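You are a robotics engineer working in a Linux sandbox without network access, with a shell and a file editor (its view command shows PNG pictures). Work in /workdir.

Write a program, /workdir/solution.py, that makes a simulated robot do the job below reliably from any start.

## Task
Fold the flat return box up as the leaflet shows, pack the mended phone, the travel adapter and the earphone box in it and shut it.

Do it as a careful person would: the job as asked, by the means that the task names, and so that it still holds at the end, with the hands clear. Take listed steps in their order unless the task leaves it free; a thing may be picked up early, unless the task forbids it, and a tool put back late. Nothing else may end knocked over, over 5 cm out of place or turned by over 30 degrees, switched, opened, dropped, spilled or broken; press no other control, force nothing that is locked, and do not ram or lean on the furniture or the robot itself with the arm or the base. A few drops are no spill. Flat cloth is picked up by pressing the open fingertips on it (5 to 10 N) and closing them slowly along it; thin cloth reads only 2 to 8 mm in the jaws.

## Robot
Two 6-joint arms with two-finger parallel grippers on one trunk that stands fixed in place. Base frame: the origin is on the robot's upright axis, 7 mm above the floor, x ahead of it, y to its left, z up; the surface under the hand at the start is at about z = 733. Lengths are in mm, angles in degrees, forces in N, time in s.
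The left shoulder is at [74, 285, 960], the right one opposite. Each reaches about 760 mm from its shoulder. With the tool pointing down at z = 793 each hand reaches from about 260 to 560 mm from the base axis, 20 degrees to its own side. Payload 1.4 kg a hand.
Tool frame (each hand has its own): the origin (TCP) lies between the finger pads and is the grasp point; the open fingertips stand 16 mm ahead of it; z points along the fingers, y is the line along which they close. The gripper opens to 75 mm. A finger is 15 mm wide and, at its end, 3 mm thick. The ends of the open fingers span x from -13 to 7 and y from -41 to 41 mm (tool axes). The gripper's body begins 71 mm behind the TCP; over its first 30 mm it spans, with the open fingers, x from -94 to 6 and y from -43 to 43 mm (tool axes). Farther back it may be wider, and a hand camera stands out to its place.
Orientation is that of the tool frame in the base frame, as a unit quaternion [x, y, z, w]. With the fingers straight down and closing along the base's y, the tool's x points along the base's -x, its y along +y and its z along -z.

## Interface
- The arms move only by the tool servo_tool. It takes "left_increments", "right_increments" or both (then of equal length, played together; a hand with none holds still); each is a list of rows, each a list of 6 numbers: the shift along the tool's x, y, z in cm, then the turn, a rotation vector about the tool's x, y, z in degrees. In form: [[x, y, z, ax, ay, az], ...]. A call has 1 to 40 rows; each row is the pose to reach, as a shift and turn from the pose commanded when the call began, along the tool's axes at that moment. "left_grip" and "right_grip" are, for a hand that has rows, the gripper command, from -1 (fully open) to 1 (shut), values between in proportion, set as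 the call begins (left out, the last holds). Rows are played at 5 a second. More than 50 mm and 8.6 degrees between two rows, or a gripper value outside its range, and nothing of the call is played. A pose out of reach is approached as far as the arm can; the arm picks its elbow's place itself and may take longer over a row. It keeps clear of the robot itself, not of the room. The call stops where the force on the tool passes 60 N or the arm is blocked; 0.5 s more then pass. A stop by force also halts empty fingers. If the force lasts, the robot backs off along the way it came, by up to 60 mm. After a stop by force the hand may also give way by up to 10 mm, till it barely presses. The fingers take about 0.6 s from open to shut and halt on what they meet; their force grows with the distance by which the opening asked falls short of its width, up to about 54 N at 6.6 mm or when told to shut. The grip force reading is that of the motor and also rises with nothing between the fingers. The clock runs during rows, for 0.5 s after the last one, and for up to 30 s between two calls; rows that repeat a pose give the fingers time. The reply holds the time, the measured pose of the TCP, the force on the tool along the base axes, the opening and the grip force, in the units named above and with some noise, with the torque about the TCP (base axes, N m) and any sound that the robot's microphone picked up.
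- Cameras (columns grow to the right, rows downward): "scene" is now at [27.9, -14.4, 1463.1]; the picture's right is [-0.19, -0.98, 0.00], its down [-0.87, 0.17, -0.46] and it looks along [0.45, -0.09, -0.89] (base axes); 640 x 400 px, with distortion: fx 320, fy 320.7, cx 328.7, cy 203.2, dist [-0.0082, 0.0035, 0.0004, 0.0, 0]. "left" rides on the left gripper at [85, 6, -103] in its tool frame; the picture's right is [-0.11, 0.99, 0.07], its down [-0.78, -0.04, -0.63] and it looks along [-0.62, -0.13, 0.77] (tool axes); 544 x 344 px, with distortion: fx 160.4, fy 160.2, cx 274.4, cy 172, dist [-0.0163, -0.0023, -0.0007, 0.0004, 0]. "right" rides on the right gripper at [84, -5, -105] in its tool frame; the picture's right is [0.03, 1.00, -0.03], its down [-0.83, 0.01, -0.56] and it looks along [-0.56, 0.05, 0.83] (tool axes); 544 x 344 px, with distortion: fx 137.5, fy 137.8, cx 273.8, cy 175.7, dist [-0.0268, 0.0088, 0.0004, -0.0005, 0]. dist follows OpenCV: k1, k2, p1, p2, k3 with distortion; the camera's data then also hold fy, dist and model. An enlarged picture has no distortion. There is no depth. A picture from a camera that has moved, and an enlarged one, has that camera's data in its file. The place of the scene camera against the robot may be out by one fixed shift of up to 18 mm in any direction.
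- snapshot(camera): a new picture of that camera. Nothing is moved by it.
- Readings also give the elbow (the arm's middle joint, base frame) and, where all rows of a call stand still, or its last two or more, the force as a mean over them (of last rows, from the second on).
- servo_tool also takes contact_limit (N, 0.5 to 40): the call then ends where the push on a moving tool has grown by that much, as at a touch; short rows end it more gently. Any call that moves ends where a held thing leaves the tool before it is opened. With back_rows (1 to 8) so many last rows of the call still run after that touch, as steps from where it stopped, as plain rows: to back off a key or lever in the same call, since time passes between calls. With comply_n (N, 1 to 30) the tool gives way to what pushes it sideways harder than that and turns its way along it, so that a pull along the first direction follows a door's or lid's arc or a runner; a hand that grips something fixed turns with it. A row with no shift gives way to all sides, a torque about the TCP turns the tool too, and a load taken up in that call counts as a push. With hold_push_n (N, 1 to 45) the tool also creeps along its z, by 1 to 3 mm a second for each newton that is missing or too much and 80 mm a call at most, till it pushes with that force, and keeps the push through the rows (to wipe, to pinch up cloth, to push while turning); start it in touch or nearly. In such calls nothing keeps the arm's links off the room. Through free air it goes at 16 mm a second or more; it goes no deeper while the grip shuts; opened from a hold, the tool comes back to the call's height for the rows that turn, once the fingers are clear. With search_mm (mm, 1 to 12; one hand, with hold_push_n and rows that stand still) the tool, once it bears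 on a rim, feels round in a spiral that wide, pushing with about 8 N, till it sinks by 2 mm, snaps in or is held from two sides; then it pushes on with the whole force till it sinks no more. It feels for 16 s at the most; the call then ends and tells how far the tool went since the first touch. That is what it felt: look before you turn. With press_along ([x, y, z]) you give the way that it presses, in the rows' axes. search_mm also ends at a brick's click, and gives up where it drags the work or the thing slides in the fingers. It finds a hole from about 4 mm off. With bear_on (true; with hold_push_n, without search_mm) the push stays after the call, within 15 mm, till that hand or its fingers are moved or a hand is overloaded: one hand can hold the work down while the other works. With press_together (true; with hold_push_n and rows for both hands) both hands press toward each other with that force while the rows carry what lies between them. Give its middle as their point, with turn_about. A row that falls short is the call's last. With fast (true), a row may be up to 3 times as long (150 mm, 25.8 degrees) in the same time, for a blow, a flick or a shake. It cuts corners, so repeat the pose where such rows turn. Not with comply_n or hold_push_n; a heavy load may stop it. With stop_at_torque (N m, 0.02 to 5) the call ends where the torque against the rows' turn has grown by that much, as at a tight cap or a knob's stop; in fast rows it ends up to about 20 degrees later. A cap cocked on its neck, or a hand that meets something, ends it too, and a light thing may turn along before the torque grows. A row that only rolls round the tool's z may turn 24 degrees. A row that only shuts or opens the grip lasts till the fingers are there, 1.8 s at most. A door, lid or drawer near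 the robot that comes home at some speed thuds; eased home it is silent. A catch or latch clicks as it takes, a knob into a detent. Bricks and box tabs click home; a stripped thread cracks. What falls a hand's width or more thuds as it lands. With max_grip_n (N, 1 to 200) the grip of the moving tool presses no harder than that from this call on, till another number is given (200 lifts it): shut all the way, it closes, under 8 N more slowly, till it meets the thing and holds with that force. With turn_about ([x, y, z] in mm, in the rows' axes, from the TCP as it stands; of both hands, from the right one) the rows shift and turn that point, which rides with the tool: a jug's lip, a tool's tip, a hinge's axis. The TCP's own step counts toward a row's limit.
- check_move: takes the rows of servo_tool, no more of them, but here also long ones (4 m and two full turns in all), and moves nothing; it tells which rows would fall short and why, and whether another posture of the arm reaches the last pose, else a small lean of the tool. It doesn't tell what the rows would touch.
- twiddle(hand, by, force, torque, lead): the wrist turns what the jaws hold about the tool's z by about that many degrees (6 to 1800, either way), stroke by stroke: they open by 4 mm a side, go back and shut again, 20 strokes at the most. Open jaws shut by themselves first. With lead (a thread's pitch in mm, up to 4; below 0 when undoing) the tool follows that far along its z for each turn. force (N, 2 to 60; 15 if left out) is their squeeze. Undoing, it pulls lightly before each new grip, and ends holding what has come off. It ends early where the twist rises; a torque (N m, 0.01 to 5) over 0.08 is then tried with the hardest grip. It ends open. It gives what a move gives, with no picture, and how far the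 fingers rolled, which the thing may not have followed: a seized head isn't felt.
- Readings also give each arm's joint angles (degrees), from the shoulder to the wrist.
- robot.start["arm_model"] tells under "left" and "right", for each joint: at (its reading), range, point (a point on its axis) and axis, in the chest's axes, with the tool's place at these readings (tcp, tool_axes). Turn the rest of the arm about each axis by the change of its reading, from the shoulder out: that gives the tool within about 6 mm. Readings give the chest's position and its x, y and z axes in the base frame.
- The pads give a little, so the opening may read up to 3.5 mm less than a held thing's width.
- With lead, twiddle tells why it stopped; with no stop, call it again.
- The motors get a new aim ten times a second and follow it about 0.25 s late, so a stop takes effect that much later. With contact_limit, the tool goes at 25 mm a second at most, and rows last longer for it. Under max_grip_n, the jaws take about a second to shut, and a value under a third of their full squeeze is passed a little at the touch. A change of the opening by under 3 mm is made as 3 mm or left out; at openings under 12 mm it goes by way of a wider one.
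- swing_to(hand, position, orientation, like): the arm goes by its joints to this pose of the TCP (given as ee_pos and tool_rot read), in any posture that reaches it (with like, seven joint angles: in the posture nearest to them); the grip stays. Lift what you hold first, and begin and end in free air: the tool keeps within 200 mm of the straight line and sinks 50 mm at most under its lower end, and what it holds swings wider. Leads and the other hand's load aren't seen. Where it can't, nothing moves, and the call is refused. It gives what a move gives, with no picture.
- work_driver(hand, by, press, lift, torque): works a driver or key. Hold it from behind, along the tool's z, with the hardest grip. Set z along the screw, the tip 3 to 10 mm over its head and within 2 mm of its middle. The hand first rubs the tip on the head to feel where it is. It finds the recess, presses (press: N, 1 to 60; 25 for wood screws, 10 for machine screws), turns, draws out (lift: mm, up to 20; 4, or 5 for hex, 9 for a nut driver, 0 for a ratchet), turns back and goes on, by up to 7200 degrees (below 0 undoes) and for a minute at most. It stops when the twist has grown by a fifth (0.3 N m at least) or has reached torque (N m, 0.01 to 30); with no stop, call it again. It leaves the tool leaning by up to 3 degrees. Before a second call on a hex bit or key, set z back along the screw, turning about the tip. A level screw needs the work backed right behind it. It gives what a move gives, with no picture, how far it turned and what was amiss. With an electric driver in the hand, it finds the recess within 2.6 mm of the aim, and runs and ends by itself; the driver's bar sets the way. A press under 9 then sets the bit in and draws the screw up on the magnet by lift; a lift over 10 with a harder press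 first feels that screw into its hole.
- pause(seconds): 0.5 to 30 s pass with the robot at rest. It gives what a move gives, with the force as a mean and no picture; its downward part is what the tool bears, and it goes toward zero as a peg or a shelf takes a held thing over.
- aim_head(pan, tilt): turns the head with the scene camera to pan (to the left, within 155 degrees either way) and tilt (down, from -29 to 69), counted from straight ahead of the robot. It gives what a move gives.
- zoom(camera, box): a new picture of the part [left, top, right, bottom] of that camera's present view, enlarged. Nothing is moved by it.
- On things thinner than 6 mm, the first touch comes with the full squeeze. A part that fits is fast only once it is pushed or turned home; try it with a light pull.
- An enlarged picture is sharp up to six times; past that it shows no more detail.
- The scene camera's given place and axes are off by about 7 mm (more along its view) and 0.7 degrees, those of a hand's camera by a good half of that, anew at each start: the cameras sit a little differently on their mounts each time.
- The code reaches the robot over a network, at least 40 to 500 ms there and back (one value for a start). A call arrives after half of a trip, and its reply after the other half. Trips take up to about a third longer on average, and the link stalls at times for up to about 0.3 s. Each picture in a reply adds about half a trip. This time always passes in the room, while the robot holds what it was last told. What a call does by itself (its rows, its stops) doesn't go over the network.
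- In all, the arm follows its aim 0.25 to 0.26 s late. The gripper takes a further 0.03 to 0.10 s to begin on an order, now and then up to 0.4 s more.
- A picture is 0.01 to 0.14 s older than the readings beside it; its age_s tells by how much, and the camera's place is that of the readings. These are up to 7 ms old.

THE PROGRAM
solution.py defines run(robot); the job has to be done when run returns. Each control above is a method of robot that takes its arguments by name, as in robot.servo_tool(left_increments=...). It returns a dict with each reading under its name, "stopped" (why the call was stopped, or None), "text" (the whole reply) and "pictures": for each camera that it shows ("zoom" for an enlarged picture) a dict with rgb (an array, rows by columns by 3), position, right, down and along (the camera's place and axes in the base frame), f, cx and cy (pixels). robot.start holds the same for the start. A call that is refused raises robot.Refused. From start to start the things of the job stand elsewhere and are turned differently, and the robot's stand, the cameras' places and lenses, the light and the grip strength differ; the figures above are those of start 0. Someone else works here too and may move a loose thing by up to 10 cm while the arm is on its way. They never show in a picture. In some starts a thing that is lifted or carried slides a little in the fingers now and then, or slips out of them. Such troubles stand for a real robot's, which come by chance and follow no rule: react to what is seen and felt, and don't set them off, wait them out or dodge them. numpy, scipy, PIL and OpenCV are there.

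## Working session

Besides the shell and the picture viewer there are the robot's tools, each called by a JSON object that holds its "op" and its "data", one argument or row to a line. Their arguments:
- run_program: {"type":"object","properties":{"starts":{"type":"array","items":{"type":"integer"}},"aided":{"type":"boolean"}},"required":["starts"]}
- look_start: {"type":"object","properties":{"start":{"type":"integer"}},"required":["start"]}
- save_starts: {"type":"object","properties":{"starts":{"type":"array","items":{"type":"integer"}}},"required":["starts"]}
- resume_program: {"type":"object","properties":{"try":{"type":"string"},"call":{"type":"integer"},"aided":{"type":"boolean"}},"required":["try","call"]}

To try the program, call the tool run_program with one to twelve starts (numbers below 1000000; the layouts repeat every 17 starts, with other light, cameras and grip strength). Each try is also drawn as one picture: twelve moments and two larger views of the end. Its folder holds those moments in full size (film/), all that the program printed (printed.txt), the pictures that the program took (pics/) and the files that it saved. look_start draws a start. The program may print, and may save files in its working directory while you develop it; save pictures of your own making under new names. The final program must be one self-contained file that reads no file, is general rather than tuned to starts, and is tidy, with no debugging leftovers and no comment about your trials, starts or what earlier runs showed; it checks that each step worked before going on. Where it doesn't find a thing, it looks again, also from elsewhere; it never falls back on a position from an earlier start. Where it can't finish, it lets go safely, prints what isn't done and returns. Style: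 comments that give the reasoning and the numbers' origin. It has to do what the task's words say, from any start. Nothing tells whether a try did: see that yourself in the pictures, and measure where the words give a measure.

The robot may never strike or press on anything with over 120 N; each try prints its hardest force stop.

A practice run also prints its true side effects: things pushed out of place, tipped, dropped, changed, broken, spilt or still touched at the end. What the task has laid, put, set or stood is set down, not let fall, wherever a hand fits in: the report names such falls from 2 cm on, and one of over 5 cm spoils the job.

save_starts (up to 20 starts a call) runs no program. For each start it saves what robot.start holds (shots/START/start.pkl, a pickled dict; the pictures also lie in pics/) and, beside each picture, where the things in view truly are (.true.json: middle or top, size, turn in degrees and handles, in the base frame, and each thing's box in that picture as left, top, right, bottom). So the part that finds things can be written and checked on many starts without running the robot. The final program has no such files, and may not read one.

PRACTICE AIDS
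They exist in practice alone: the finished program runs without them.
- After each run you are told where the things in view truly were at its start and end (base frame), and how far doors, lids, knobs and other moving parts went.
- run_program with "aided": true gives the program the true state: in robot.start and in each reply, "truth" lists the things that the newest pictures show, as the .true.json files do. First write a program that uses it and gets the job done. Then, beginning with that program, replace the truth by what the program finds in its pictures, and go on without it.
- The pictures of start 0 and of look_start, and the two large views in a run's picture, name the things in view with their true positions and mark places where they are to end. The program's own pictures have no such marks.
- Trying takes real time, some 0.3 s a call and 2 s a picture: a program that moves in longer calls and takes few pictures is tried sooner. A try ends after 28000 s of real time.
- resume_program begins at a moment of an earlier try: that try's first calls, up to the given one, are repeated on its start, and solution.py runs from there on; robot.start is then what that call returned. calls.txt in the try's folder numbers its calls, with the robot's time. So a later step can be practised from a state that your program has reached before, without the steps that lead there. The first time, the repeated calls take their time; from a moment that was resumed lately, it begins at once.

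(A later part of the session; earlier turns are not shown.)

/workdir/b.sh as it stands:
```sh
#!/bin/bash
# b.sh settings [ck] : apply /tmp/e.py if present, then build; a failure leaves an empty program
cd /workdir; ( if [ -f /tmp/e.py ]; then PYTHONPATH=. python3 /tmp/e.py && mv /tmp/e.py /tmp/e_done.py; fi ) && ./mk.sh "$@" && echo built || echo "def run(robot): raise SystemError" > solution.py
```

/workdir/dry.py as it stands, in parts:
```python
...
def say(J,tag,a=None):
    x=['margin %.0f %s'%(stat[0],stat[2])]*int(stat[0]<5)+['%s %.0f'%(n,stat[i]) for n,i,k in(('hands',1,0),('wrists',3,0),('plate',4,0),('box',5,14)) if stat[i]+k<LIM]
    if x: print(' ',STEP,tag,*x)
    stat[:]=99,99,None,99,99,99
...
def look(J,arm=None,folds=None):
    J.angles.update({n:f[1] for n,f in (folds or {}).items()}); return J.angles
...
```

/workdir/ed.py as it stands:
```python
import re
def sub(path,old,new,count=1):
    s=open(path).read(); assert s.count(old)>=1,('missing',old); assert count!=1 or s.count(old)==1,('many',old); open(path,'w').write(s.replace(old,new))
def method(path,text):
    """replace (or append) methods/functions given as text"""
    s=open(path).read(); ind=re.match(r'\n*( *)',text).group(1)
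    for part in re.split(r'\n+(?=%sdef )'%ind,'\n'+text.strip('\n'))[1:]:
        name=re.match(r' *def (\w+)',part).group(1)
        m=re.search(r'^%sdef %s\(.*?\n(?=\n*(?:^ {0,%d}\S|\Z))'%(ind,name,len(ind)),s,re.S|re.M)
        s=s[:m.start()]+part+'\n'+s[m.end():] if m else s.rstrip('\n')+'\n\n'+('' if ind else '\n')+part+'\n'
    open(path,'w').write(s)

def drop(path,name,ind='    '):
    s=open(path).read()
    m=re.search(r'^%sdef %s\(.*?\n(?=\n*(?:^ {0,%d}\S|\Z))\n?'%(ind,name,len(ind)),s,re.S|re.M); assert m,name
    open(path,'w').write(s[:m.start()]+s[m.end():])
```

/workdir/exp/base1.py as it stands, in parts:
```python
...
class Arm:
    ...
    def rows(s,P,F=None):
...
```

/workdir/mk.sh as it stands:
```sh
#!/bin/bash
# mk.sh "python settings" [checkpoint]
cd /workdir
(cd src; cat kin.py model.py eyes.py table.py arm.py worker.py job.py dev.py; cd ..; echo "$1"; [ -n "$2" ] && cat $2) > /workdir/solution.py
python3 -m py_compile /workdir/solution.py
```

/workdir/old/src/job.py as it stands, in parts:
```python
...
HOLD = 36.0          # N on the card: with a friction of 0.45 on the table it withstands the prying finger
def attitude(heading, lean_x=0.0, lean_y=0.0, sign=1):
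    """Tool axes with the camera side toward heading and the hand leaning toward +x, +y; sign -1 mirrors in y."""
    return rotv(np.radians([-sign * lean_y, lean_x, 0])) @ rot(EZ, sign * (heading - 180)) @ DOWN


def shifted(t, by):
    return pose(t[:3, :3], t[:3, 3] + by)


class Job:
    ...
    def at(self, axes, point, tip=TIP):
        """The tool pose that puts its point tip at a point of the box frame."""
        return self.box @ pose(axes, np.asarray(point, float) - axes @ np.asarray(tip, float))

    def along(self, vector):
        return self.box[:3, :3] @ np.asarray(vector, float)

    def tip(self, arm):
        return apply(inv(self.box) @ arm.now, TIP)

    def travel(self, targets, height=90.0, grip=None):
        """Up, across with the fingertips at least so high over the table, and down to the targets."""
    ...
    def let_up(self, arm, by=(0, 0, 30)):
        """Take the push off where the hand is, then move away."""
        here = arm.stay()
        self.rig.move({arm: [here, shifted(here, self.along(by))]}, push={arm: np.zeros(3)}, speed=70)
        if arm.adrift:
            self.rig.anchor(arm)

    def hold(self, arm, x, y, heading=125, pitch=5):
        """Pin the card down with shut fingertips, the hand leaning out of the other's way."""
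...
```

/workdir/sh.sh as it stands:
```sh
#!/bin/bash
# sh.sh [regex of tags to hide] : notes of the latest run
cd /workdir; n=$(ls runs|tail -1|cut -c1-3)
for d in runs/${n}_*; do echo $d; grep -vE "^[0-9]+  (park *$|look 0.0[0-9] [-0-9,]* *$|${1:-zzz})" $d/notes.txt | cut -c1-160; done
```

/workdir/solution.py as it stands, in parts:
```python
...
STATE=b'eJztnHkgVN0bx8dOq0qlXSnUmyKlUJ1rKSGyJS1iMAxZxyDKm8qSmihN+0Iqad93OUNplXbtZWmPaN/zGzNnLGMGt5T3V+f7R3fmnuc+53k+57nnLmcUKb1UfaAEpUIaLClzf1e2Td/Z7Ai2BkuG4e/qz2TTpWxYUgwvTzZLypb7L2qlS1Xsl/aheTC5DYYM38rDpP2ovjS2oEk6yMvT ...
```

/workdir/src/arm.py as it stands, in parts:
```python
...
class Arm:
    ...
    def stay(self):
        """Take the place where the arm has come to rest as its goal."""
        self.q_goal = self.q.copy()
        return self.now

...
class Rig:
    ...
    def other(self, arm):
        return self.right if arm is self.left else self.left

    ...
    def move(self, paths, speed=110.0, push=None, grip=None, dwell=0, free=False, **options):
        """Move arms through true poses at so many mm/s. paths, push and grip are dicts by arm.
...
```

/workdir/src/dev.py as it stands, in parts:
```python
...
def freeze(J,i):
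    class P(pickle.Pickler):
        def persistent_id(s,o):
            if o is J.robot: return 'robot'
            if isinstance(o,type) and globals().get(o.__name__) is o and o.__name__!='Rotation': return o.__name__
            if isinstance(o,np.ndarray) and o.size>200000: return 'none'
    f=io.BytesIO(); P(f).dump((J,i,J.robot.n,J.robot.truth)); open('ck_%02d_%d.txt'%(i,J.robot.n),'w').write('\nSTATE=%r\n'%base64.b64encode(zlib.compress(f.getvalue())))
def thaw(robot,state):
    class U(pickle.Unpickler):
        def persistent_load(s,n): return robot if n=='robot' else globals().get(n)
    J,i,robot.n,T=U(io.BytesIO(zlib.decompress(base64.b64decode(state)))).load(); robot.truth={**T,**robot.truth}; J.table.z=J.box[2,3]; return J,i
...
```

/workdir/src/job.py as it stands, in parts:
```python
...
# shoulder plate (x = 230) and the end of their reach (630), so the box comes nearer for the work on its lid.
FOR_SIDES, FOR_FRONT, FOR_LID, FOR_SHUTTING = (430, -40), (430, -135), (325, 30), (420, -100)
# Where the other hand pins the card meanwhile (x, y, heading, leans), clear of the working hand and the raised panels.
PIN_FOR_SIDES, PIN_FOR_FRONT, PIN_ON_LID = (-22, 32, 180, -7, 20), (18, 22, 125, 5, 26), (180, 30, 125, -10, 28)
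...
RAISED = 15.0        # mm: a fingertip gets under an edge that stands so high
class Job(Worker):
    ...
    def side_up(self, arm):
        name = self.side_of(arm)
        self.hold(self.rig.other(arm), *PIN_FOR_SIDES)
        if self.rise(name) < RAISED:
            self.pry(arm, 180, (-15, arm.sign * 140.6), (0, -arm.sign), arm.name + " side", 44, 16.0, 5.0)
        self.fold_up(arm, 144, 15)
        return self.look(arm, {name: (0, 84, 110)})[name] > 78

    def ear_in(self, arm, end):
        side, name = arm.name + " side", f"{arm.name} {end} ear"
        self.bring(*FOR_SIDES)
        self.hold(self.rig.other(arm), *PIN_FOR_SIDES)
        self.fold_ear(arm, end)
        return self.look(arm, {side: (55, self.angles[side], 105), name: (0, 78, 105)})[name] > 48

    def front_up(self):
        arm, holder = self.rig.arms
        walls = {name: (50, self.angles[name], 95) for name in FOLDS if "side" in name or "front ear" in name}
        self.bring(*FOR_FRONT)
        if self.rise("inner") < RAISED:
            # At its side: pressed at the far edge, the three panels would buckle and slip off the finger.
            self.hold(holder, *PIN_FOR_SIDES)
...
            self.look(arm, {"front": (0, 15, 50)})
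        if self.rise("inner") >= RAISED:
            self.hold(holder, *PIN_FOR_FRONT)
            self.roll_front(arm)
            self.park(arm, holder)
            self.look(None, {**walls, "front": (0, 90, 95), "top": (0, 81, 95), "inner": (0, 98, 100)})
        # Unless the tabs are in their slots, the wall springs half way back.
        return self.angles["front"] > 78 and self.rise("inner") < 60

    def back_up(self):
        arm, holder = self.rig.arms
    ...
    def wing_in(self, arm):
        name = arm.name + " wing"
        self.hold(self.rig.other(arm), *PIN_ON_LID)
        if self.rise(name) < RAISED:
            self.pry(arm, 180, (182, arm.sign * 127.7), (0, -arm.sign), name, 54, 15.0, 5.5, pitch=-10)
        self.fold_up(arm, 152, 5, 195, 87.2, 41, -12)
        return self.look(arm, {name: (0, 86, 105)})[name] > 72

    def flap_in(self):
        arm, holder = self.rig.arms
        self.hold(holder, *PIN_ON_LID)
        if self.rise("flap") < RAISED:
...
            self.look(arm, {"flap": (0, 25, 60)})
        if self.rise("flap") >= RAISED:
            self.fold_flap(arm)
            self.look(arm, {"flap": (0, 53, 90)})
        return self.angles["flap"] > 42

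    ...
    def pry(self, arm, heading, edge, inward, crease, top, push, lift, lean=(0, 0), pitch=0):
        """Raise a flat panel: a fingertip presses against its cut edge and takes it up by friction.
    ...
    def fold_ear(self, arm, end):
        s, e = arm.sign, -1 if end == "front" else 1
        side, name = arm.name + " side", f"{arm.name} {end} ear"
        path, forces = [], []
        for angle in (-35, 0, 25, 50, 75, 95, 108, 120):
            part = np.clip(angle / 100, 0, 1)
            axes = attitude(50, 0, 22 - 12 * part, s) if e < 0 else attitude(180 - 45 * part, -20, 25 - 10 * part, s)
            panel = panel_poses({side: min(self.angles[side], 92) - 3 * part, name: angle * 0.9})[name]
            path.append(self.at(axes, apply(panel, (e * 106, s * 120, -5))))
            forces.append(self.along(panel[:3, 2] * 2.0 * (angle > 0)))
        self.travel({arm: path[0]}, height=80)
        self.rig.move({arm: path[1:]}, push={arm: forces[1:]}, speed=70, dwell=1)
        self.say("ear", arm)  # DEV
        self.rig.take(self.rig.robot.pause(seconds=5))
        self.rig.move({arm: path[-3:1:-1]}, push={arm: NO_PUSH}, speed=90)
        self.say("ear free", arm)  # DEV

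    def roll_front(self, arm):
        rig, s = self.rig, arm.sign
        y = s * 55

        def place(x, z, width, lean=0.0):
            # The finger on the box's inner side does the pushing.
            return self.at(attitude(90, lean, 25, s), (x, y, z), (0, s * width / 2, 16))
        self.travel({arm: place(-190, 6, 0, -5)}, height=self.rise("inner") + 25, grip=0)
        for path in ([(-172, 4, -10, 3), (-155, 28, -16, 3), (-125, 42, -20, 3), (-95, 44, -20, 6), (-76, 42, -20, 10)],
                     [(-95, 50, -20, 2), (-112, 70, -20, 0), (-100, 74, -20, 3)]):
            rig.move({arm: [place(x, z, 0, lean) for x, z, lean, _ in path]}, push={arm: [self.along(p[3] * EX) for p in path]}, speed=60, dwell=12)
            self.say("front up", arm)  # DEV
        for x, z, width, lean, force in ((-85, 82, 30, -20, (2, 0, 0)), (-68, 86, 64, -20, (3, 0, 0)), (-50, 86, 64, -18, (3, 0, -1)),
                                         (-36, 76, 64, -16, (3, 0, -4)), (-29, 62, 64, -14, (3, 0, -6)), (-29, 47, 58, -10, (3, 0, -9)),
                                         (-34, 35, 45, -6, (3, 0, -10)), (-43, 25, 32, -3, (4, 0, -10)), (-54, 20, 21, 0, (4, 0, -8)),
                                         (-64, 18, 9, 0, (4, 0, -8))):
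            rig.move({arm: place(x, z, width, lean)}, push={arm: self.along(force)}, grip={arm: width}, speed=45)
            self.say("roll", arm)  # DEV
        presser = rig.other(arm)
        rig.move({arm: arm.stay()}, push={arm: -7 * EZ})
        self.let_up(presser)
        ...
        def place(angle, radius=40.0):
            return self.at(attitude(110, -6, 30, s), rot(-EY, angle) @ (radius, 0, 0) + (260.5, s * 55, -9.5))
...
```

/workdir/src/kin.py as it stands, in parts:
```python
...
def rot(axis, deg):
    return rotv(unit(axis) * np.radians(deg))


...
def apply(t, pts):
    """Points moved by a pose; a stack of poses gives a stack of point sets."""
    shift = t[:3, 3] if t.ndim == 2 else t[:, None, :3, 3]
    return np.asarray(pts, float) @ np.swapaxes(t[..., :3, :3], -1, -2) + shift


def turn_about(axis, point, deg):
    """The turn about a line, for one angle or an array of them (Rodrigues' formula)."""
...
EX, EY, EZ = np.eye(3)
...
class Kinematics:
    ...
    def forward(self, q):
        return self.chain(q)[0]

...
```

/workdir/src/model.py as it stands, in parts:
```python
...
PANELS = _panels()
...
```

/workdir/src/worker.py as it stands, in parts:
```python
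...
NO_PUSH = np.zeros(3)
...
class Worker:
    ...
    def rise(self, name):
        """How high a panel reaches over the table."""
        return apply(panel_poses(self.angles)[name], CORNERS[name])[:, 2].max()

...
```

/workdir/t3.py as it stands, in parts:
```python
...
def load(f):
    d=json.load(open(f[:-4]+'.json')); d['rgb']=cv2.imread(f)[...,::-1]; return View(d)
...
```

```bash
cd /workdir && cat > /tmp/e.py <<'E'
from ed import *
P='src/job.py'
method(P,'''    def pry(self, arm, edge, inward, crease, top, push, lift, *turns):
        """Raise a flat panel: a fingertip presses against its cut edge and takes it up by friction.

        A slippery finger loses it at about 30 degrees, which leaves it 8 mm open: enough to get under it.
        The hand begins in the first of the turns and goes through the others as soon as it is off the table.
        """
        rig, holder, push = self.rig, self.rig.other(arm), push + min(2 * self.attempt, 4)
        edge, inward = np.array([*edge, 0.0]), np.array([*inward, 0.0])
        axes, *walk = [rot(np.cross(inward, EZ), 2.5) @ attitude(*turn, arm.sign) for turn in turns]
        self.travel({arm: self.at(axes, edge - 9 * inward + 25 * EZ)}, height=65, grip=0)
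        rig.move({arm: self.at(axes, edge - 9 * inward - 2 * EZ)}, speed=40, dwell=1)
        brace = HOLD * self.along((0, -0.15 * holder.sign, -1)) - self.along(0.6 * push * inward)
        rig.move({arm: shifted(arm.stay(), self.along(2 * inward - EZ)), holder: holder.goal},
                 push={arm: self.along(4 * inward - 8 * EZ), holder: brace})
        # The fingertips may stick on the table; opening them brings one to the edge all the same.
        rig.move({arm: arm.goal}, grip={arm: 14}, dwell=4)
        self.say("open", arm)  # DEV
        rig.move({arm: shifted(arm.stay(), self.along(inward))}, push={arm: self.along(push * inward - 7 * EZ)}, dwell=1)
        self.say("bear", arm)  # DEV
        start, (_, point, axis, _) = self.tip(arm), PANELS[crease]
        last = (walk or [axes])[-1]
        for part in ([(0.5, axes), (2, axes), (5, axes)] + [(6, a) for a in walk], [(a, last) for a in range(9, top + 1, 5)]):
            path, forces = [], []
            for angle, turned in part:
                fold = turn_about(axis, (*point, 0), angle)
                path.append(self.at(turned, start + apply(fold, edge) - edge))
                fade = np.interp(angle, (6, 20, 55), (1, 0.6 if walk else 0.9, 0.4))
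                forces.append(self.along(fold[:3, :3] @ (fade * push * inward + lift * min(1.0, 0.1 + angle / 22) * EZ)))
            if FINE:  # DEV
                for p, f in zip(path[:-1], forces): rig.move({arm: p}, push={arm: f}, speed=40); self.say("fine", arm)  # DEV
                path, forces = path[-1:], forces[-1:]  # DEV
            rig.move({arm: path}, push={arm: forces}, speed=40)
            self.say("lift", arm)  # DEV
        self.let_up(arm, fold[:3, :3] @ (-22 * inward - 4 * EZ))
        self.say("let go", arm)  # DEV
''')
sub(P,'self.pry(arm, 180, (-15, arm.sign * 140.6), (0, -arm.sign), arm.name + " side", 44, 16.0, 5.0)','self.pry(arm, (-15, arm.sign * 140.6), (0, -arm.sign), arm.name + " side", 44, 16, 5, (180, 0, 0))')
sub(P,'self.pry(arm, 180, (182, arm.sign * 127.7), (0, -arm.sign), name, 54, 15.0, 5.5, pitch=-10)','self.pry(arm, (182, arm.sign * 127.7), (0, -arm.sign), name, 54, 15, 5.5, (180, -10, 0))')
sub(P,'self.pry(arm, 90, (293.5, arm.sign * 58), (-1, 0), "flap", 54, 17.0, 6.5, (30, 30), pitch=-3)','self.pry(arm, (293.5, 58), (-1, 0), "flap", 54, 17, 6.5, (90, -3, 30))')
sub(P,'''        if self.rise("inner") < RAISED:
            # At its side: pressed at the far edge, the three panels would buckle and slip off the finger.
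            self.hold(holder, *PIN_FOR_SIDES)
            self.pry(arm, 180, (-107, 92.8), (0, -1), "front", 44, 14.0, 5.0, (0, 14), pitch=-27)
            self.look(arm, {"front": (0, 15, 50)})
        if self.rise("inner") >= RAISED:
            self.hold(holder, *PIN_FOR_FRONT)
''','''        self.hold(holder, *PIN_FOR_FRONT)
        if self.rise("inner") < RAISED:
            # These three panels buckle and would slip off before they take a set. So the fingertip walks
            # under the edge: it bears on one corner, rolls the other one down, and turns that forward.
            self.pry(arm, (-176, 54), (1, 0), "front", 49, 12, 4, (100, 0, 2), (100, 0, 30), (75, -12, 30))
            self.look(arm, {"front": (0, 15, 50), "top": (0, 15, 50)})
        if self.rise("inner") >= RAISED:
''')
sub(P,'(430, -135)','(430, -205)')
E
./b.sh "LAST=7; TRIES=1; FINE=True" runs/059_start21/ck_07_196.txt; python3 dry.py "[7]" 4;  OFF=-12,25 python3 dry.py "[7]" 4
```

```text
built
layout 4
  7 open wrists 15
  7 bear wrists 3
  7 fine wrists 3
  7 fine wrists 1
  7 fine wrists 2
  7 lift plate 6
  7 fine plate 10
  7 fine plate 6
  7 fine plate 3
  7 fine plate 6
  7 fine plate 10
  7 fine plate 15
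  7 above wrists 14
layout 4
  7 bear wrists 6
  7 fine wrists 3
  7 fine wrists 6
  7 fine wrists 5
  7 lift plate 0
  7 fine plate 2
  7 fine plate 1
  7 fine plate 0
  7 fine plate 0
  7 fine plate 0
  7 fine plate 3
  7 fine plate 10
  7 let go plate 14
  7 above wrists 14
```

{"op": "resume_program", "data": {
  "try": "059_start21",
  "call": 196,
  "aided": true
}}

```text
start 21: the program ran to its end; ended at 462 s after 22 calls; force stops 0; side effects: none; picture: runs/061_start21/film.png
truly, at the start (base frame, mm): flat return box middle [418.0, -38.0, 739.0], turned -88.0 degrees; mended phone middle [517.0, 209.0, 746.0], turned -16.0 degrees; flat return box inside top [419.0, -38.0, 741.0], turned -88.0 degrees; travel adapter middle [469.0, -274.0, 749.0], turned 77.0 degrees; earphone box middle [380.0, -263.0, 748.0], turned -22.0 degrees; flat return box left front ear middle [316.0, 74.0, 739.0], turned to -0.0 degrees (shut 90.0, open 0.0); flat return box inner wall middle [266.0, -43.0, 739.0], turned to -0.0 degrees (shut 90.0, open 0.0); flat return box wall top middle [294.0, -42.0, 739.0], turned to -0.0 degrees (shut 90.0, open 0.0); flat return box front wall middle [322.0, -41.0, 739.0], turned to -0.0 degrees (shut 90.0, open 0.0); flat return box left side middle [414.0, 78.0, 739.0], turned to 0.0 degrees (shut 90.0, open 0.0); flat return box right front ear middle [324.0, -157.0, 739.0], turned to -0.0 degrees (shut 90.0, open 0.0); flat return box right side middle [422.0, -154.0, 739.0], turned to 0.0 degrees (shut 90.0, open 0.0); flat return box left back ear middle [509.0, 81.0, 739.0], turned to 0.0 degrees (shut 90.0, open 0.0); blue charging lead middle [332.0, 285.0, 740.0]; narrow blue plug middle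 [436.0, 229.0, 742.0], turned -77.0 degrees; flat return box back wall middle [514.0, -35.0, 739.0], turned to -0.0 degrees (shut 90.0, open 0.0)
truly, at the end (base frame, mm): flat return box middle [431.0, -13.0, 739.0], turned -91.0 degrees; mended phone middle [517.0, 209.0, 746.0], turned -16.0 degrees; flat return box inside top [433.0, -13.0, 741.0], turned -91.0 degrees; travel adapter middle [469.0, -274.0, 749.0], turned 77.0 degrees; earphone box middle [380.0, -263.0, 748.0], turned -22.0 degrees; blue charging lead middle [332.0, 285.0, 740.0]; green charging lead middle [353.0, 463.0, 740.0]; narrow green plug middle [426.0, 401.0, 742.0], turned -122.0 degrees; wide blue plug middle [431.0, 330.0, 742.0], turned -89.0 degrees; wide green plug middle [474.0, 462.0, 742.0], turned -86.0 degrees; narrow blue plug middle [436.0, 229.0, 742.0], turned -77.0 degrees; flat return box right front ear middle [352.0, -80.0, 767.0], turned to 70.9 degrees (shut 90.0, open 0.0); flat return box right side middle [430.0, -108.0, 764.0], turned to 81.9 degrees (shut 90.0, open 0.0); flat return box left front ear middle [353.0, 55.0, 767.0], turned to 69.3 degrees (shut 90.0, open 0.0); flat return box left side middle [432.0, 81.0, 764.0], turned to 83.3 degrees (shut 90.0, open 0.0); charger switch middle [601.0, 519.0, 801.0], slid to 0.0 (shut 0.0, open 14.0)
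truly, parts that move: flat return box left front ear turns from 90 (shut) to 0 (open) degrees: -0 at the start, -0 to 69.7 on the way, 69.3 at the end; flat return box inner wall turns from 90 (shut) to 0 (open) degrees: -0 at the start, -0 to 1.2 on the way, 1.1 at the end; flat return box wall top turns from 90 (shut) to 0 (open) degrees: -0 at the start, -0 to 1.2 on the way, 1.1 at the end; flat return box front wall turns from 90 (shut) to 0 (open) degrees: -0 at the start, -0 to 0.6 on the way, -0 at the end; flat return box left side turns from 90 (shut) to 0 (open) degrees: 0 at the start, 0 to 83.5 on the way, 83.3 at the end; flat return box right front ear turns from 90 (shut) to 0 (open) degrees: -0 at the start, -0 to 71.3 on the way, 70.9 at the end; flat return box right side turns from 90 (shut) to 0 (open) degrees: 0 at the start, 0 to 82.1 on the way, 81.9 at the end; flat return box left back ear turns from 90 (shut) to 0 (open) degrees: 0 at the start, 0 to 79.1 on the way, 78.6 at the end
```

```bash
cd /workdir && ./sh.sh "hold|ear "
```

```text
runs/061_start21
196  # 7 front_up 428,-15,0
205  open l -184,54,2 F -7,1,12 w13 
206  bear l -182,52,2 F -12,3,8 w13 
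207  fine l -182,52,2 F -14,1,0 w13 
208  fine l -182,52,3 F -12,0,-1 w13 
209 STOP None ['row 1 (row 1: the arm would meet the other arm; short by 4.0 mm and 0.0 degrees)']
209 AT front_up:1097 pry:1179 move:747 play:716
210 STOP None ['row 1 (row 1: the arm would meet the other arm; short by 4.0 mm and 1.0 degrees)']
211 STOP None ['row 1 (row 1: the arm would meet the other arm; short by 13.0 mm and 2.0 degrees)']
216 AGAIN front_up a move was cut short: out of reach
216 GAVE UP 7 rolling the front wall over
217  park BOX -9,-4,-1 
218  end BOX -9,-4,-1 
```

```bash
cd /workdir && cat > /tmp/e.py <<'E'
from ed import *
sub('src/job.py','(100, 0, 2), (100, 0, 30), (75, -12, 30)','(99, 0, 12), (99, 0, 36), (80, -5, 36)')
E
./b.sh "LAST=7; TRIES=1; FINE=True" runs/059_start21/ck_07_196.txt; for o in 0,0 -12,25 -12,-25; do OFF=$o python3 dry.py "[7]" 4 | tr '\n' ';'; echo; done
```

```text
built
layout 4;  7 fine wrists 14;  7 fine wrists 10;  7 fine wrists 10;  7 above wrists 14;
layout 4;  7 fine wrists 16;  7 fine wrists 16;  7 lift plate 6;  7 fine plate 5;  7 fine plate 7;  7 fine plate 10;  7 fine plate 13;  7 front up plate 15;  7 above wrists 14;
layout 4;  7 fine wrists 16;  7 fine wrists 12;  7 lift plate 6;  7 fine plate 5;  7 fine plate 7;  7 fine plate 10;  7 fine plate 13;  7 front up plate 16;  7 above wrists 14;
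```

{"op": "resume_program", "data": {
  "try": "059_start21",
  "call": 196,
  "aided": true
}}

```text
start 21: the program ran to its end; ended at 470 s after 30 calls; force stops 0; side effects: none; picture: runs/062_start21/film.png
truly, at the start (base frame, mm): flat return box middle [418.0, -38.0, 739.0], turned -88.0 degrees; mended phone middle [517.0, 209.0, 746.0], turned -16.0 degrees; flat return box inside top [419.0, -38.0, 741.0], turned -88.0 degrees; travel adapter middle [469.0, -274.0, 749.0], turned 77.0 degrees; earphone box middle [380.0, -263.0, 748.0], turned -22.0 degrees; flat return box left front ear middle [316.0, 74.0, 739.0], turned to -0.0 degrees (shut 90.0, open 0.0); flat return box inner wall middle [266.0, -43.0, 739.0], turned to -0.0 degrees (shut 90.0, open 0.0); flat return box wall top middle [294.0, -42.0, 739.0], turned to -0.0 degrees (shut 90.0, open 0.0); flat return box front wall middle [322.0, -41.0, 739.0], turned to -0.0 degrees (shut 90.0, open 0.0); flat return box left side middle [414.0, 78.0, 739.0], turned to 0.0 degrees (shut 90.0, open 0.0); flat return box right front ear middle [324.0, -157.0, 739.0], turned to -0.0 degrees (shut 90.0, open 0.0); flat return box right side middle [422.0, -154.0, 739.0], turned to 0.0 degrees (shut 90.0, open 0.0); flat return box left back ear middle [509.0, 81.0, 739.0], turned to 0.0 degrees (shut 90.0, open 0.0); blue charging lead middle [332.0, 285.0, 740.0]; narrow blue plug middle [436.0, 229.0, 742.0], turned -77.0 degrees; flat return box back wall middle [514.0, -35.0, 739.0], turned to -0.0 degrees (shut 90.0, open 0.0)
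truly, at the end (base frame, mm): flat return box middle [441.0, -7.0, 739.0], turned -91.0 degrees; mended phone middle [517.0, 209.0, 746.0], turned -16.0 degrees; flat return box inside top [443.0, -7.0, 741.0], turned -91.0 degrees; travel adapter middle [469.0, -274.0, 749.0], turned 77.0 degrees; earphone box middle [380.0, -263.0, 748.0], turned -22.0 degrees; blue charging lead middle [332.0, 285.0, 740.0]; green charging lead middle [353.0, 463.0, 740.0]; narrow green plug middle [426.0, 401.0, 742.0], turned -122.0 degrees; wide blue plug middle [431.0, 330.0, 742.0], turned -89.0 degrees; wide green plug middle [474.0, 462.0, 742.0], turned -86.0 degrees; narrow blue plug middle [436.0, 229.0, 742.0], turned -77.0 degrees; flat return box right front ear middle [362.0, -73.0, 767.0], turned to 71.3 degrees (shut 90.0, open 0.0); flat return box right side middle [439.0, -102.0, 764.0], turned to 82.1 degrees (shut 90.0, open 0.0); flat return box left front ear middle [364.0, 63.0, 768.0], turned to 69.7 degrees (shut 90.0, open 0.0); flat return box left side middle [443.0, 88.0, 764.0], turned to 81.6 degrees (shut 90.0, open 0.0); charger switch middle [601.0, 519.0, 801.0], slid to 0.0 (shut 0.0, open 14.0)
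truly, parts that move: flat return box left front ear turns from 90 (shut) to 0 (open) degrees: -0 at the start, -0 to 70.3 on the way, 69.7 at the end; flat return box inner wall turns from 90 (shut) to 0 (open) degrees: -0 at the start, -0 to 0.1 on the way, -0 at the end; flat return box wall top turns from 90 (shut) to 0 (open) degrees: -0 at the start, -0 to -0 on the way, -0 at the end; flat return box front wall turns from 90 (shut) to 0 (open) degrees: -0 at the start, -0 to 0.1 on the way, 0 at the end; flat return box left side turns from 90 (shut) to 0 (open) degrees: 0 at the start, 0 to 83.5 on the way, 81.6 at the end; flat return box right front ear turns from 90 (shut) to 0 (open) degrees: -0 at the start, -0 to 71.3 on the way, 71.3 at the end; flat return box right side turns from 90 (shut) to 0 (open) degrees: 0 at the start, 0 to 82.1 on the way, 82.1 at the end; flat return box left back ear turns from 90 (shut) to 0 (open) degrees: 0 at the start, 0 to 79.1 on the way, 78.9 at the end
```

```bash
cd /workdir && ./sh.sh "hold|ear "
```

```text
runs/062_start21
196  # 7 front_up 428,-15,0
205  open l -181,55,4 F -6,0,12 w13 
206  bear l -180,52,4 F -15,1,9 w13 
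207  fine l -110,29,25 F 2,0,0 w14 
208  fine l -94,21,40 F 1,-1,-1 w14 
209  fine l -96,24,42 F 0,0,-1 w14 
210  fine l -88,35,53 F 1,-1,0 w14 
211  lift l -98,37,59 F 1,0,0 w14 
212  fine l -95,35,68 F 1,0,-1 w14 
213  fine l -101,36,71 F 0,0,-1 w14 
214  fine l -108,35,76 F 0,0,-1 w14 
215  fine l -110,36,82 F 0,-1,-1 w14 
216  fine l -110,39,86 F 0,0,-1 w14 
217  fine l -109,41,91 F -1,0,-1 w14 
218  fine l -107,43,96 F 0,1,-1 w14 
219  fine l -103,46,98 F -1,0,-2 w14 
220  lift l -99,46,103 F -1,1,-1 w14 
221  let go l -115,45,117 F 1,-1,0 w14 
223  look 0.01 1,2,-1 front 0/0 top 2/-0
223 AGAIN front_up it did not hold
223 GAVE UP 7 rolling the front wall over
226  end 
```

```bash
cd /workdir && cat > /tmp/e.py <<'E'
from ed import *
P='src/job.py'
method(P,'''    def pry(self, arm, edge, inward, crease, push, lift, turn, bites=1):
        """Raise a flat panel: a fingertip presses against its cut edge and takes it up by friction.

        A slippery finger loses it at about 30 degrees, which leaves it 8 mm open: enough for a leaning finger to get
        under. Where the hand can't lean, a first short bite leaves the edge some millimetres up, so that in the second
        it lies on the finger's flank and cannot roll off the tip.
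        """
        rig, holder, push = self.rig, self.rig.other(arm), push + min(2 * self.attempt, 4)
        edge, inward = np.array([*edge, 0.0]), np.array([*inward, 0.0])
        axes = rot(np.cross(inward, EZ), 2.5) @ attitude(*turn, arm.sign)
        brace = HOLD * self.along((0, -0.15 * holder.sign, -1)) - self.along(0.6 * push * inward)
        self.travel({arm: self.at(axes, edge - 9 * inward + 25 * EZ)}, height=65, grip=0)
        for bite in range(1, bites + 1):
            rig.move({arm: self.at(axes, edge - 9 * inward - 2 * EZ)}, speed=40, dwell=1)
            rig.move({arm: shifted(arm.stay(), self.along(2 * inward - EZ)), holder: holder.goal},
                     push={arm: self.along(4 * inward - 8 * EZ), holder: brace})
            # The fingertips may stick on the table; opening them brings one to the edge all the same.
            rig.move({arm: arm.goal}, grip={arm: 14}, dwell=4)
            self.say("open", arm)  # DEV
            rig.move({arm: shifted(arm.stay(), self.along(inward))}, push={arm: self.along(push * inward - 7 * EZ)}, dwell=1)
            self.say("bear", arm)  # DEV
            start, (_, point, axis, _) = self.tip(arm), PANELS[crease]
            for angles in ((0.5, 2, 3.5 if crease == "front" else 6), range(9, 50, 5))[:1 + (bite == bites)]:
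                path, forces = [], []
                for angle in angles:
                    fold = turn_about(axis, (*point, 0), angle)
                    path.append(self.at(axes, start + apply(fold, edge) - edge))
                    fade = np.interp(angle, (6, 20, 55), (1, 0.9 if bite == 1 else 0.6, 0.4))
                    forces.append(self.along(fold[:3, :3] @ (fade * push * inward + lift * min(1.0, 0.1 + angle / 22) * EZ)))
                if FINE:  # DEV
                    for p, f in zip(path[:-1], forces): rig.move({arm: p}, push={arm: f}, speed=40); self.say("fine", arm)  # DEV
                    path, forces = path[-1:], forces[-1:]  # DEV
                rig.move({arm: path}, push={arm: forces}, speed=40)
                self.say("lift", arm)  # DEV
                if angle > 9 or (self.tip(arm) - start) @ inward > 20:          # done, or slipped off
                    self.let_up(arm, fold[:3, :3] @ (-22 * inward - 4 * EZ))
                    self.say("let go", arm)  # DEV
                    return
            rig.move({arm: arm.stay()}, push={arm: NO_PUSH})
            rig.move({arm: shifted(arm.goal, self.along(-4 * inward))}, grip={arm: 0}, dwell=3)
            self.say("bitten", arm)  # DEV
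''')
sub(P,'" side", 44, 16, 5,','" side", 16, 5,')
sub(P,'name, 54, 15, 5.5,','name, 15, 5.5,')
sub(P,'"flap", 54, 17, 6.5, (90, -3, 30))','"flap", 14, 5, (90, -3, 30), bites=2)')
sub(P,'''            # These three panels buckle and would slip off before they take a set. So the fingertip walks
            # under the edge: it bears on one corner, rolls the other one down, and turns that forward.
''','')
sub(P,'"front", 49, 12, 4, (99, 0, 12), (99, 0, 36), (80, -5, 36))','"front", 11, 3, (86, 0, 20), bites=2)')
E
./b.sh "LAST=7; TRIES=1" runs/059_start21/ck_07_196.txt; for o in 0,0 -12,25 ; do OFF=$o python3 dry.py "[7]" 4 | tr '\n' ';'; echo; done
```

```text
built
layout 4;  7 above wrists 14;
layout 4;  7 front up plate 15;  7 above wrists 14;
```

{"op": "resume_program", "data": {
  "try": "059_start21",
  "call": 196,
  "aided": true
}}

```text
start 21: the program ran to its end; ended at 512 s after 50 calls; force stops 0; side effects: none; picture: runs/063_start21/film.png
truly, at the start (base frame, mm): flat return box middle [418.0, -38.0, 739.0], turned -88.0 degrees; mended phone middle [517.0, 209.0, 746.0], turned -16.0 degrees; flat return box inside top [419.0, -38.0, 741.0], turned -88.0 degrees; travel adapter middle [469.0, -274.0, 749.0], turned 77.0 degrees; earphone box middle [380.0, -263.0, 748.0], turned -22.0 degrees; flat return box left front ear middle [316.0, 74.0, 739.0], turned to -0.0 degrees (shut 90.0, open 0.0); flat return box inner wall middle [266.0, -43.0, 739.0], turned to -0.0 degrees (shut 90.0, open 0.0); flat return box wall top middle [294.0, -42.0, 739.0], turned to -0.0 degrees (shut 90.0, open 0.0); flat return box front wall middle [322.0, -41.0, 739.0], turned to -0.0 degrees (shut 90.0, open 0.0); flat return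 box left side middle [414.0, 78.0, 739.0], turned to 0.0 degrees (shut 90.0, open 0.0); flat return box right front ear middle [324.0, -157.0, 739.0], turned to -0.0 degrees (shut 90.0, open 0.0); flat return box right side middle [422.0, -154.0, 739.0], turned to 0.0 degrees (shut 90.0, open 0.0); flat return box left back ear middle [509.0, 81.0, 739.0], turned to 0.0 degrees (shut 90.0, open 0.0); blue charging lead middle [332.0, 285.0, 740.0]; narrow blue plug middle [436.0, 229.0, 742.0], turned -77.0 degrees; flat return box back wall middle [514.0, -35.0, 739.0], turned to -0.0 degrees (shut 90.0, open 0.0)
truly, at the end (base frame, mm): flat return box middle [459.0, -10.0, 739.0], turned -93.0 degrees; mended phone middle [517.0, 209.0, 746.0], turned -16.0 degrees; flat return box inside top [461.0, -10.0, 741.0], turned -93.0 degrees; travel adapter middle [469.0, -274.0, 749.0], turned 77.0 degrees; earphone box middle [380.0, -263.0, 748.0], turned -22.0 degrees; blue charging lead middle [332.0, 285.0, 740.0]; green charging lead middle [353.0, 463.0, 740.0]; narrow green plug middle [426.0, 401.0, 742.0], turned -122.0 degrees; wide blue plug middle [431.0, 330.0, 742.0], turned -89.0 degrees; wide green plug middle [474.0, 462.0, 742.0], turned -86.0 degrees; narrow blue plug middle [436.0, 229.0, 742.0], turned -77.0 degrees; flat return box right front ear middle [382.0, -75.0, 769.0], turned to 78.7 degrees (shut 90.0, open 0.0); flat return box right side middle [454.0, -107.0, 763.0], turned to 77.5 degrees (shut 90.0, open 0.0); flat return box left front ear middle [389.0, 62.0, 769.0], turned to 78.7 degrees (shut 90.0, open 0.0); flat return box left side middle [464.0, 86.0, 763.0], turned to 77.6 degrees (shut 90.0, open 0.0); charger switch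 middle [601.0, 519.0, 801.0], slid to 0.0 (shut 0.0, open 14.0)
truly, parts that move: flat return box left front ear turns from 90 (shut) to 0 (open) degrees: -0 at the start, -0 to 126.2 on the way, 78.7 at the end; flat return box inner wall turns from 90 (shut) to 0 (open) degrees: -0 at the start, -0 to 44.5 on the way, 24.2 at the end; flat return box wall top turns from 90 (shut) to 0 (open) degrees: -0 at the start, -0 to 56.7 on the way, 32.7 at the end; flat return box front wall turns from 90 (shut) to 0 (open) degrees: -0 at the start, -0 to 100.2 on the way, 71.5 at the end; flat return box left side turns from 90 (shut) to 0 (open) degrees: 0 at the start, 0 to 83.5 on the way, 77.6 at the end; flat return box right front ear turns from 90 (shut) to 0 (open) degrees: -0 at the start, -0 to 130.2 on the way, 78.7 at the end; flat return box right side turns from 90 (shut) to 0 (open) degrees: 0 at the start, 0 to 82.1 on the way, 77.5 at the end; flat return box left back ear turns from 90 (shut) to 0 (open) degrees: 0 at the start, 0 to 79.1 on the way, 78.7 at the end
```

```bash
cd /workdir && ./sh.sh "hold|ear "
```

```text
runs/063_start21
196  # 7 front_up 428,-15,0
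205  open l -182,56,7 F -6,2,11 w13 
206  bear l -181,53,7 F -14,2,9 w13 
207  lift l -181,53,13 F -13,0,0 w13 
209  bitten l -189,54,11 F 1,-1,-1 
212  open l -181,52,7 F -4,3,12 w12 BOX 3,0,-1 
213  bear l -179,50,8 F -13,2,7 w13 BOX 4,0,-1 
214  lift l -179,49,13 F -12,1,0 w13 top=4 inner=4 BOX 4,0,-1 
215  lift l -129,50,89 F -2,1,0 w14 front=47 top=12 inner=11 ls=76 lfe=75 rs=77 rfe=75 BOX 4,0,-1 
216  let go l -147,49,103 F 1,-1,0 w14 front=18 top=-0 inner=0 lfe=70 rfe=71 BOX 4,0,-1 
218 LOOK! 0.01 0,0,0 front 9/18 top 17/-0
220  front up l -63,49,51 F -10,1,1 front=100 top=11 inner=13 ls=67 lfe=126 rs=69 rfe=130 
221  front up l -86,51,83 F -1,1,0 front=72 lfe=82 rfe=82 
222  roll l -88,52,82 F -1,0,0 w30 front=80 top=13 lfe=85 rfe=86 
223  roll l -87,51,83 F -3,1,1 w64 front=87 inner=16 lfe=91 rfe=90 
224  roll l -69,49,82 F -2,1,1 w64 front=94 top=18 inner=18 lfe=102 rfe=102 
225  roll l -57,50,71 F -3,0,3 w64 top=26 inner=28 ls=71 lfe=110 rfe=110 
226  roll l -52,50,63 F -7,3,10 w64 front=97 top=29 inner=36 lfe=116 rs=73 rfe=116 
227  roll l -48,50,61 F -11,5,20 w57 inner=41 ls=74 
228  roll l -41,50,61 F -10,5,25 w45 inner=44 lfe=119 rfe=119 
229  roll l -39,49,57 F -12,6,28 w32 top=33 inner=42 lfe=121 rfe=125 
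230  roll l -34,48,59 F -9,7,26 w20 ls=76 rs=75 
231  roll l -34,46,60 F -5,6,22 w9 
234  above r -68,-50,68 F -1,0,1 top=36 
236  press r -69,-52,55 F 0,-2,16 top=39 inner=39 lfe=124 
237  press r -69,-53,53 F -1,-1,26 top=45 inner=32 
238  press r -72,-56,47 F -1,0,32 top=50 inner=26 
239  press r -72,-57,45 F -2,-1,42 top=57 inner=17 lfe=126 rfe=127 
240  pressed r -70,-56,73 F 1,0,0 top=48 inner=30 
243  off l -36,43,114 F 0,0,-2 w40 front=72 top=33 inner=24 lfe=84 rs=78 rfe=84 BOX 15,-1,-2 
244  park lfe=79 rfe=79 BOX 15,-1,-2 
245 LOOK! 0.01 0,-1,0 ls 78/78 lfe 95/79 rs 77/78 rfe 60/79 front 55/72 top 69/33 inner 80/24
245 AGAIN front_up it did not hold
245 GAVE UP 7 rolling the front wall over
246  end 
```

```bash
cd /workdir && cat > /tmp/e.py <<'E'
from ed import *
P='src/job.py'
sub(P,'(-35, 0, 25, 50, 75, 95, 108, 120):','(-35, 0, 25, 50, 75, 95) + ((117, 137) if end == "front" else (108, 122)):')
sub(P,'''        for path in ([(-172, 4, -10, 3), (-155, 28, -16, 3), (-125, 42, -20, 3), (-95, 44, -20, 6), (-76, 42, -20, 10)],
                     [(-95, 50, -20, 2), (-112, 70, -20, 0), (-100, 74, -20, 3)]):
            rig.move({arm: [place(x, z, 0, lean) for x, z, lean, _ in path]}, push={arm: [self.along(p[3] * EX) for p in path]}, speed=60, dwell=12)
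            self.say("front up", arm)  # DEV
''','''        path = [(-172, 4, -10), (-155, 28, -16), (-128, 52, -20), (-100, 70, -20)]
        rig.move({arm: [place(x, z, 0, lean) for x, z, lean in path]}, push={arm: self.along((3, 0, 0))}, speed=60)
        self.say("front up", arm)  # DEV
''')
sub(P,'''        self.fold_ear(arm, end)
''','''        self.fold_ear(arm, end)
        if end == "back":
            self.right_side(arm)
''')
sub(P,'''    def roll_front(self, arm):''','''    def right_side(self, arm):
        """The ears have pulled the side outward, which lifts their ends above the front wall: push it upright again."""
        path = [self.at(attitude(180, 0, 30, arm.sign), (0, arm.sign * y, 27)) for y in (135, 93, 135)]
        self.travel({arm: path[0]}, height=75)
        self.rig.move({arm: path[1]}, push={arm: self.along((0, -4 * arm.sign, 0))}, speed=50, dwell=10)
        self.say("upright", arm)  # DEV
        self.rig.move({arm: path[2]}, push={arm: NO_PUSH}, speed=40)

    def roll_front(self, arm):''')
E
cat > exp/f4.py <<'E'
def main(robot):
    J,_=thaw(robot,STATE); L,R=J.rig.arms
    for a in (R,L):
        J.ear_in(a,'front'); J.right_side(a); J.say('n')
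    freeze(J,7); J.front_up(); J.say('end')
E
./b.sh "$(cat exp/f4.py)" runs/059_start21/ck_07_196.txt
```

```text
built
```

{"op": "resume_program", "data": {
  "try": "059_start21",
  "call": 196,
  "aided": true
}}

```text
start 21: the program ran to its end; ended at 595 s after 77 calls; force stops 0; side effects: none; picture: runs/064_start21/film.png
truly, at the start (base frame, mm): flat return box middle [418.0, -38.0, 739.0], turned -88.0 degrees; mended phone middle [517.0, 209.0, 746.0], turned -16.0 degrees; flat return box inside top [419.0, -38.0, 741.0], turned -88.0 degrees; travel adapter middle [469.0, -274.0, 749.0], turned 77.0 degrees; earphone box middle [380.0, -263.0, 748.0], turned -22.0 degrees; flat return box left front ear middle [316.0, 74.0, 739.0], turned to -0.0 degrees (shut 90.0, open 0.0); flat return box inner wall middle [266.0, -43.0, 739.0], turned to -0.0 degrees (shut 90.0, open 0.0); flat return box wall top middle [294.0, -42.0, 739.0], turned to -0.0 degrees (shut 90.0, open 0.0); flat return box front wall middle [322.0, -41.0, 739.0], turned to -0.0 degrees (shut 90.0, open 0.0); flat return box left side middle [414.0, 78.0, 739.0], turned to 0.0 degrees (shut 90.0, open 0.0); flat return box right front ear middle [324.0, -157.0, 739.0], turned to -0.0 degrees (shut 90.0, open 0.0); flat return box right side middle [422.0, -154.0, 739.0], turned to 0.0 degrees (shut 90.0, open 0.0); flat return box left back ear middle [509.0, 81.0, 739.0], turned to 0.0 degrees (shut 90.0, open 0.0); blue charging lead middle [332.0, 285.0, 740.0]; narrow blue plug middle [436.0, 229.0, 742.0], turned -77.0 degrees; flat return box back wall middle [514.0, -35.0, 739.0], turned to -0.0 degrees (shut 90.0, open 0.0)
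truly, at the end (base frame, mm): flat return box middle [460.0, -10.0, 739.0], turned -93.0 degrees; mended phone middle [517.0, 209.0, 746.0], turned -16.0 degrees; flat return box inside top [462.0, -10.0, 741.0], turned -93.0 degrees; travel adapter middle [469.0, -274.0, 749.0], turned 77.0 degrees; earphone box middle [380.0, -263.0, 748.0], turned -22.0 degrees; blue charging lead middle [332.0, 285.0, 740.0]; green charging lead middle [353.0, 463.0, 740.0]; narrow green plug middle [426.0, 401.0, 742.0], turned -122.0 degrees; wide blue plug middle [431.0, 330.0, 742.0], turned -89.0 degrees; wide green plug middle [474.0, 462.0, 742.0], turned -86.0 degrees; narrow blue plug middle [436.0, 229.0, 742.0], turned -77.0 degrees; flat return box right front ear middle [383.0, -76.0, 770.0], turned to 79.1 degrees (shut 90.0, open 0.0); flat return box right side middle [455.0, -107.0, 763.0], turned to 77.2 degrees (shut 90.0, open 0.0); flat return box left front ear middle [389.0, 62.0, 770.0], turned to 79.2 degrees (shut 90.0, open 0.0); flat return box left side middle [464.0, 87.0, 763.0], turned to 77.1 degrees (shut 90.0, open 0.0); charger switch middle [601.0, 519.0, 801.0], slid to 0.0 (shut 0.0, open 14.0)
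truly, parts that move: flat return box left front ear turns from 90 (shut) to 0 (open) degrees: -0 at the start, -0 to 133.4 on the way, 79.2 at the end; flat return box inner wall turns from 90 (shut) to 0 (open) degrees: -0 at the start, -0 to 17 on the way, 5.8 at the end; flat return box wall top turns from 90 (shut) to 0 (open) degrees: -0 at the start, -0 to 69 on the way, 38 at the end; flat return box front wall turns from 90 (shut) to 0 (open) degrees: -0 at the start, -0 to 98.2 on the way, 55.7 at the end; flat return box left side turns from 90 (shut) to 0 (open) degrees: 0 at the start, 0 to 92 on the way, 77.1 at the end; flat return box right front ear turns from 90 (shut) to 0 (open) degrees: -0 at the start, -0 to 133.9 on the way, 79.1 at the end; flat return box right side turns from 90 (shut) to 0 (open) degrees: 0 at the start, 0 to 92 on the way, 77.2 at the end; flat return box left back ear turns from 90 (shut) to 0 (open) degrees: 0 at the start, 0 to 79.1 on the way, 78.8 at the end
```

```bash
cd /workdir && ./sh.sh "hold|open|bear"
```

```text
runs/064_start21
203  ear r -45,-64,39 F -2,0,1 rs=80 rfe=134 
205  ear free r -108,-89,28 F 1,0,0 rs=77 rfe=78 
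207  look 0.01 2,0,0 rs 77/77 rfe 77/78
209  upright r 0,-91,30 F -3,-5,1 rs=92 
210  n rs=82 
217  ear l -42,64,39 F -2,1,0 ls=81 lfe=132 
219  ear free l -108,88,28 F 1,-1,-1 ls=78 lfe=76 
221  look 0.02 1,1,0 ls 76/78 lfe 72/76
223  upright l 2,92,29 F -1,5,1 ls=92 
224  n ls=84 
229  look 0.15 1,-1,0
236  lift l -183,54,11 F -11,-1,-1 w13 
238  bitten l -188,54,9 F 1,0,-1 
243  lift l -180,50,12 F -11,2,0 w13 top=3 inner=3 
244  lift l -130,51,89 F -3,1,0 w14 front=47 top=12 inner=11 ls=80 lfe=78 
245  let go l -147,51,103 F 2,-1,0 w14 front=18 top=-0 inner=0 lfe=76 
247  look 0.02 1,1,0 front 16/18 top 4/-0
249  front up l -92,53,75 F -3,0,-1 front=73 top=5 inner=4 ls=76 lfe=84 rs=77 rfe=85 
250  roll l -94,53,77 F -1,0,-1 w30 front=84 lfe=88 rfe=88 
251  roll l -94,53,77 F -4,1,0 w64 front=92 top=8 lfe=96 rfe=96 
252  roll l -84,53,75 F -5,0,1 w64 front=95 top=14 inner=11 lfe=114 rfe=117 
253  roll l -70,54,64 F -5,2,3 w64 top=40 ls=74 lfe=122 rfe=127 
254  roll l -65,54,58 F -8,3,11 w63 front=98 top=50 inner=14 lfe=124 rs=75 rfe=132 
255  roll l -61,54,58 F -13,6,24 w57 lfe=126 
256  roll l -55,54,57 F -13,6,26 w44 top=53 inner=17 rfe=130 
257  roll l -49,55,54 F -13,7,28 w31 ls=76 lfe=130 
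258  roll l -43,54,57 F -11,8,28 w21 top=55 rfe=132 
259  roll l -39,53,58 F -8,7,25 w9 
262  above r -67,-50,69 F 0,0,1 top=58 lfe=132 
264  press r -69,-52,53 F 0,0,12 top=61 inner=12 
265  press r -69,-53,51 F -1,-1,23 top=64 inner=8 rs=77 
266  press r -72,-56,45 F -1,0,30 top=66 inner=5 
267  press r -72,-56,43 F -1,0,40 top=69 inner=2 
268  pressed r -70,-57,72 F -1,0,-1 top=64 inner=10 
271  off l -42,50,112 F 1,0,0 w40 front=74 top=44 inner=7 lfe=85 rfe=85 BOX 16,0,-2 
272  park front=56 top=38 lfe=79 rfe=79 BOX 16,0,-2 
273 LOOK! 0.01 0,-1,0 ls 78/77 lfe 93/79 rs 77/77 rfe 70/79 front 56/56 top 6/38 inner 42/6
273  end 
```

```bash
cd /workdir && cat > /tmp/a.py <<'E'
import pickle,glob,numpy as np
for f in sorted(glob.glob('runs/0[23]*_*/log.pkl'))+sorted(glob.glob('runs/04[0-6]*_*/log.pkl')):
    try: L=pickle.load(open(f,'rb'))
    except: continue
    T={}; rows=[]
    for e in L:
        r=e[2]
        for t in r.get('truth') or []: T[t['name'].replace('flat return box ','')]=t.get('now')
        v=[round(T.get(n) or 0) for n in('front wall','wall top','inner wall','left side','right side','left front ear','right front ear')]
        if 'left_force' in r and (not rows or max(abs(a-b) for a,b in zip(v,rows[-1][0]))>2): rows.append((v,np.round(r['left_force']).astype(int).tolist()))
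    if rows and rows[0][0][0]<30 and max(r[0][0] for r in rows)>80:
        print(f,len(rows),rows[-1][0])
        if rows[-1][0][2]>80: last=rows
for r in last: print(*r)
E
python3 /tmp/a.py | tail -32
```

```text
runs/023_start4/log.pkl 16 [49, 45, 18, 81, 81, 83, 81]
runs/027_start4/log.pkl 12 [91, 50, 94, 86, 86, 92, 92]
runs/029_start4/log.pkl 14 [52, 32, 68, 81, 81, 83, 81]
runs/030_start4/log.pkl 14 [90, 80, 100, 89, 89, 90, 90]
runs/035_start4/log.pkl 4 [90, 81, 98, 89, 89, 0, 0]
runs/040_start4/log.pkl 3 [90, 81, 98, 89, 89, 0, 0]
runs/044_start4/log.pkl 2 [90, 81, 98, 89, 89, 0, 0]
[0, 81, 98, 89, 89, 0, 0] [0, 0, -1]
[90, 81, 98, 89, 89, 0, 0] [-2, 2, -1]
```

```bash
cd /workdir && sed -i "s/if rows\[-1\]\[0\]\[2\]>80: last=rows/if '030' in f: last=rows/; s/^        print(f.*//" /tmp/a.py && python3 /tmp/a.py; ls runs/064_start21/film | head -20 | tr '\n' ' '
```

```text
[0, 24, -1, 80, 81, 83, 81] [2, -1, -1]
[38, 63, 10, 80, 81, 83, 81] [-3, 1, 2]
[53, 56, 8, 80, 81, 83, 81] [-3, 0, -1]
[70, 49, 6, 80, 79, 85, 85] [-3, 2, 1]
[83, 47, 6, 79, 79, 88, 88] [-3, 1, 0]
[92, 47, 12, 80, 80, 100, 101] [-4, 2, 3]
[92, 55, 22, 82, 82, 103, 103] [-5, 2, 6]
[92, 48, 47, 83, 83, 102, 102] [-6, 3, 12]
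[91, 42, 63, 84, 84, 100, 100] [-6, 3, 17]
[91, 69, 74, 87, 87, 93, 93] [-5, 1, 10]
[90, 70, 92, 88, 88, 91, 91] [-1, 1, 5]
[90, 68, 110, 88, 88, 90, 90] [-2, 1, 9]
[90, 77, 103, 89, 89, 90, 90] [1, -1, 3]
[90, 80, 100, 89, 89, 90, 90] [1, -1, 1]
00_417s.png 01_440s.png 02_440s.png 03_466s.png 04_492s.png 05_492s.png 06_520s.png 07_520s.png 08_549s.png 09_578s.png 10_578s.png 11_595s.png 
```

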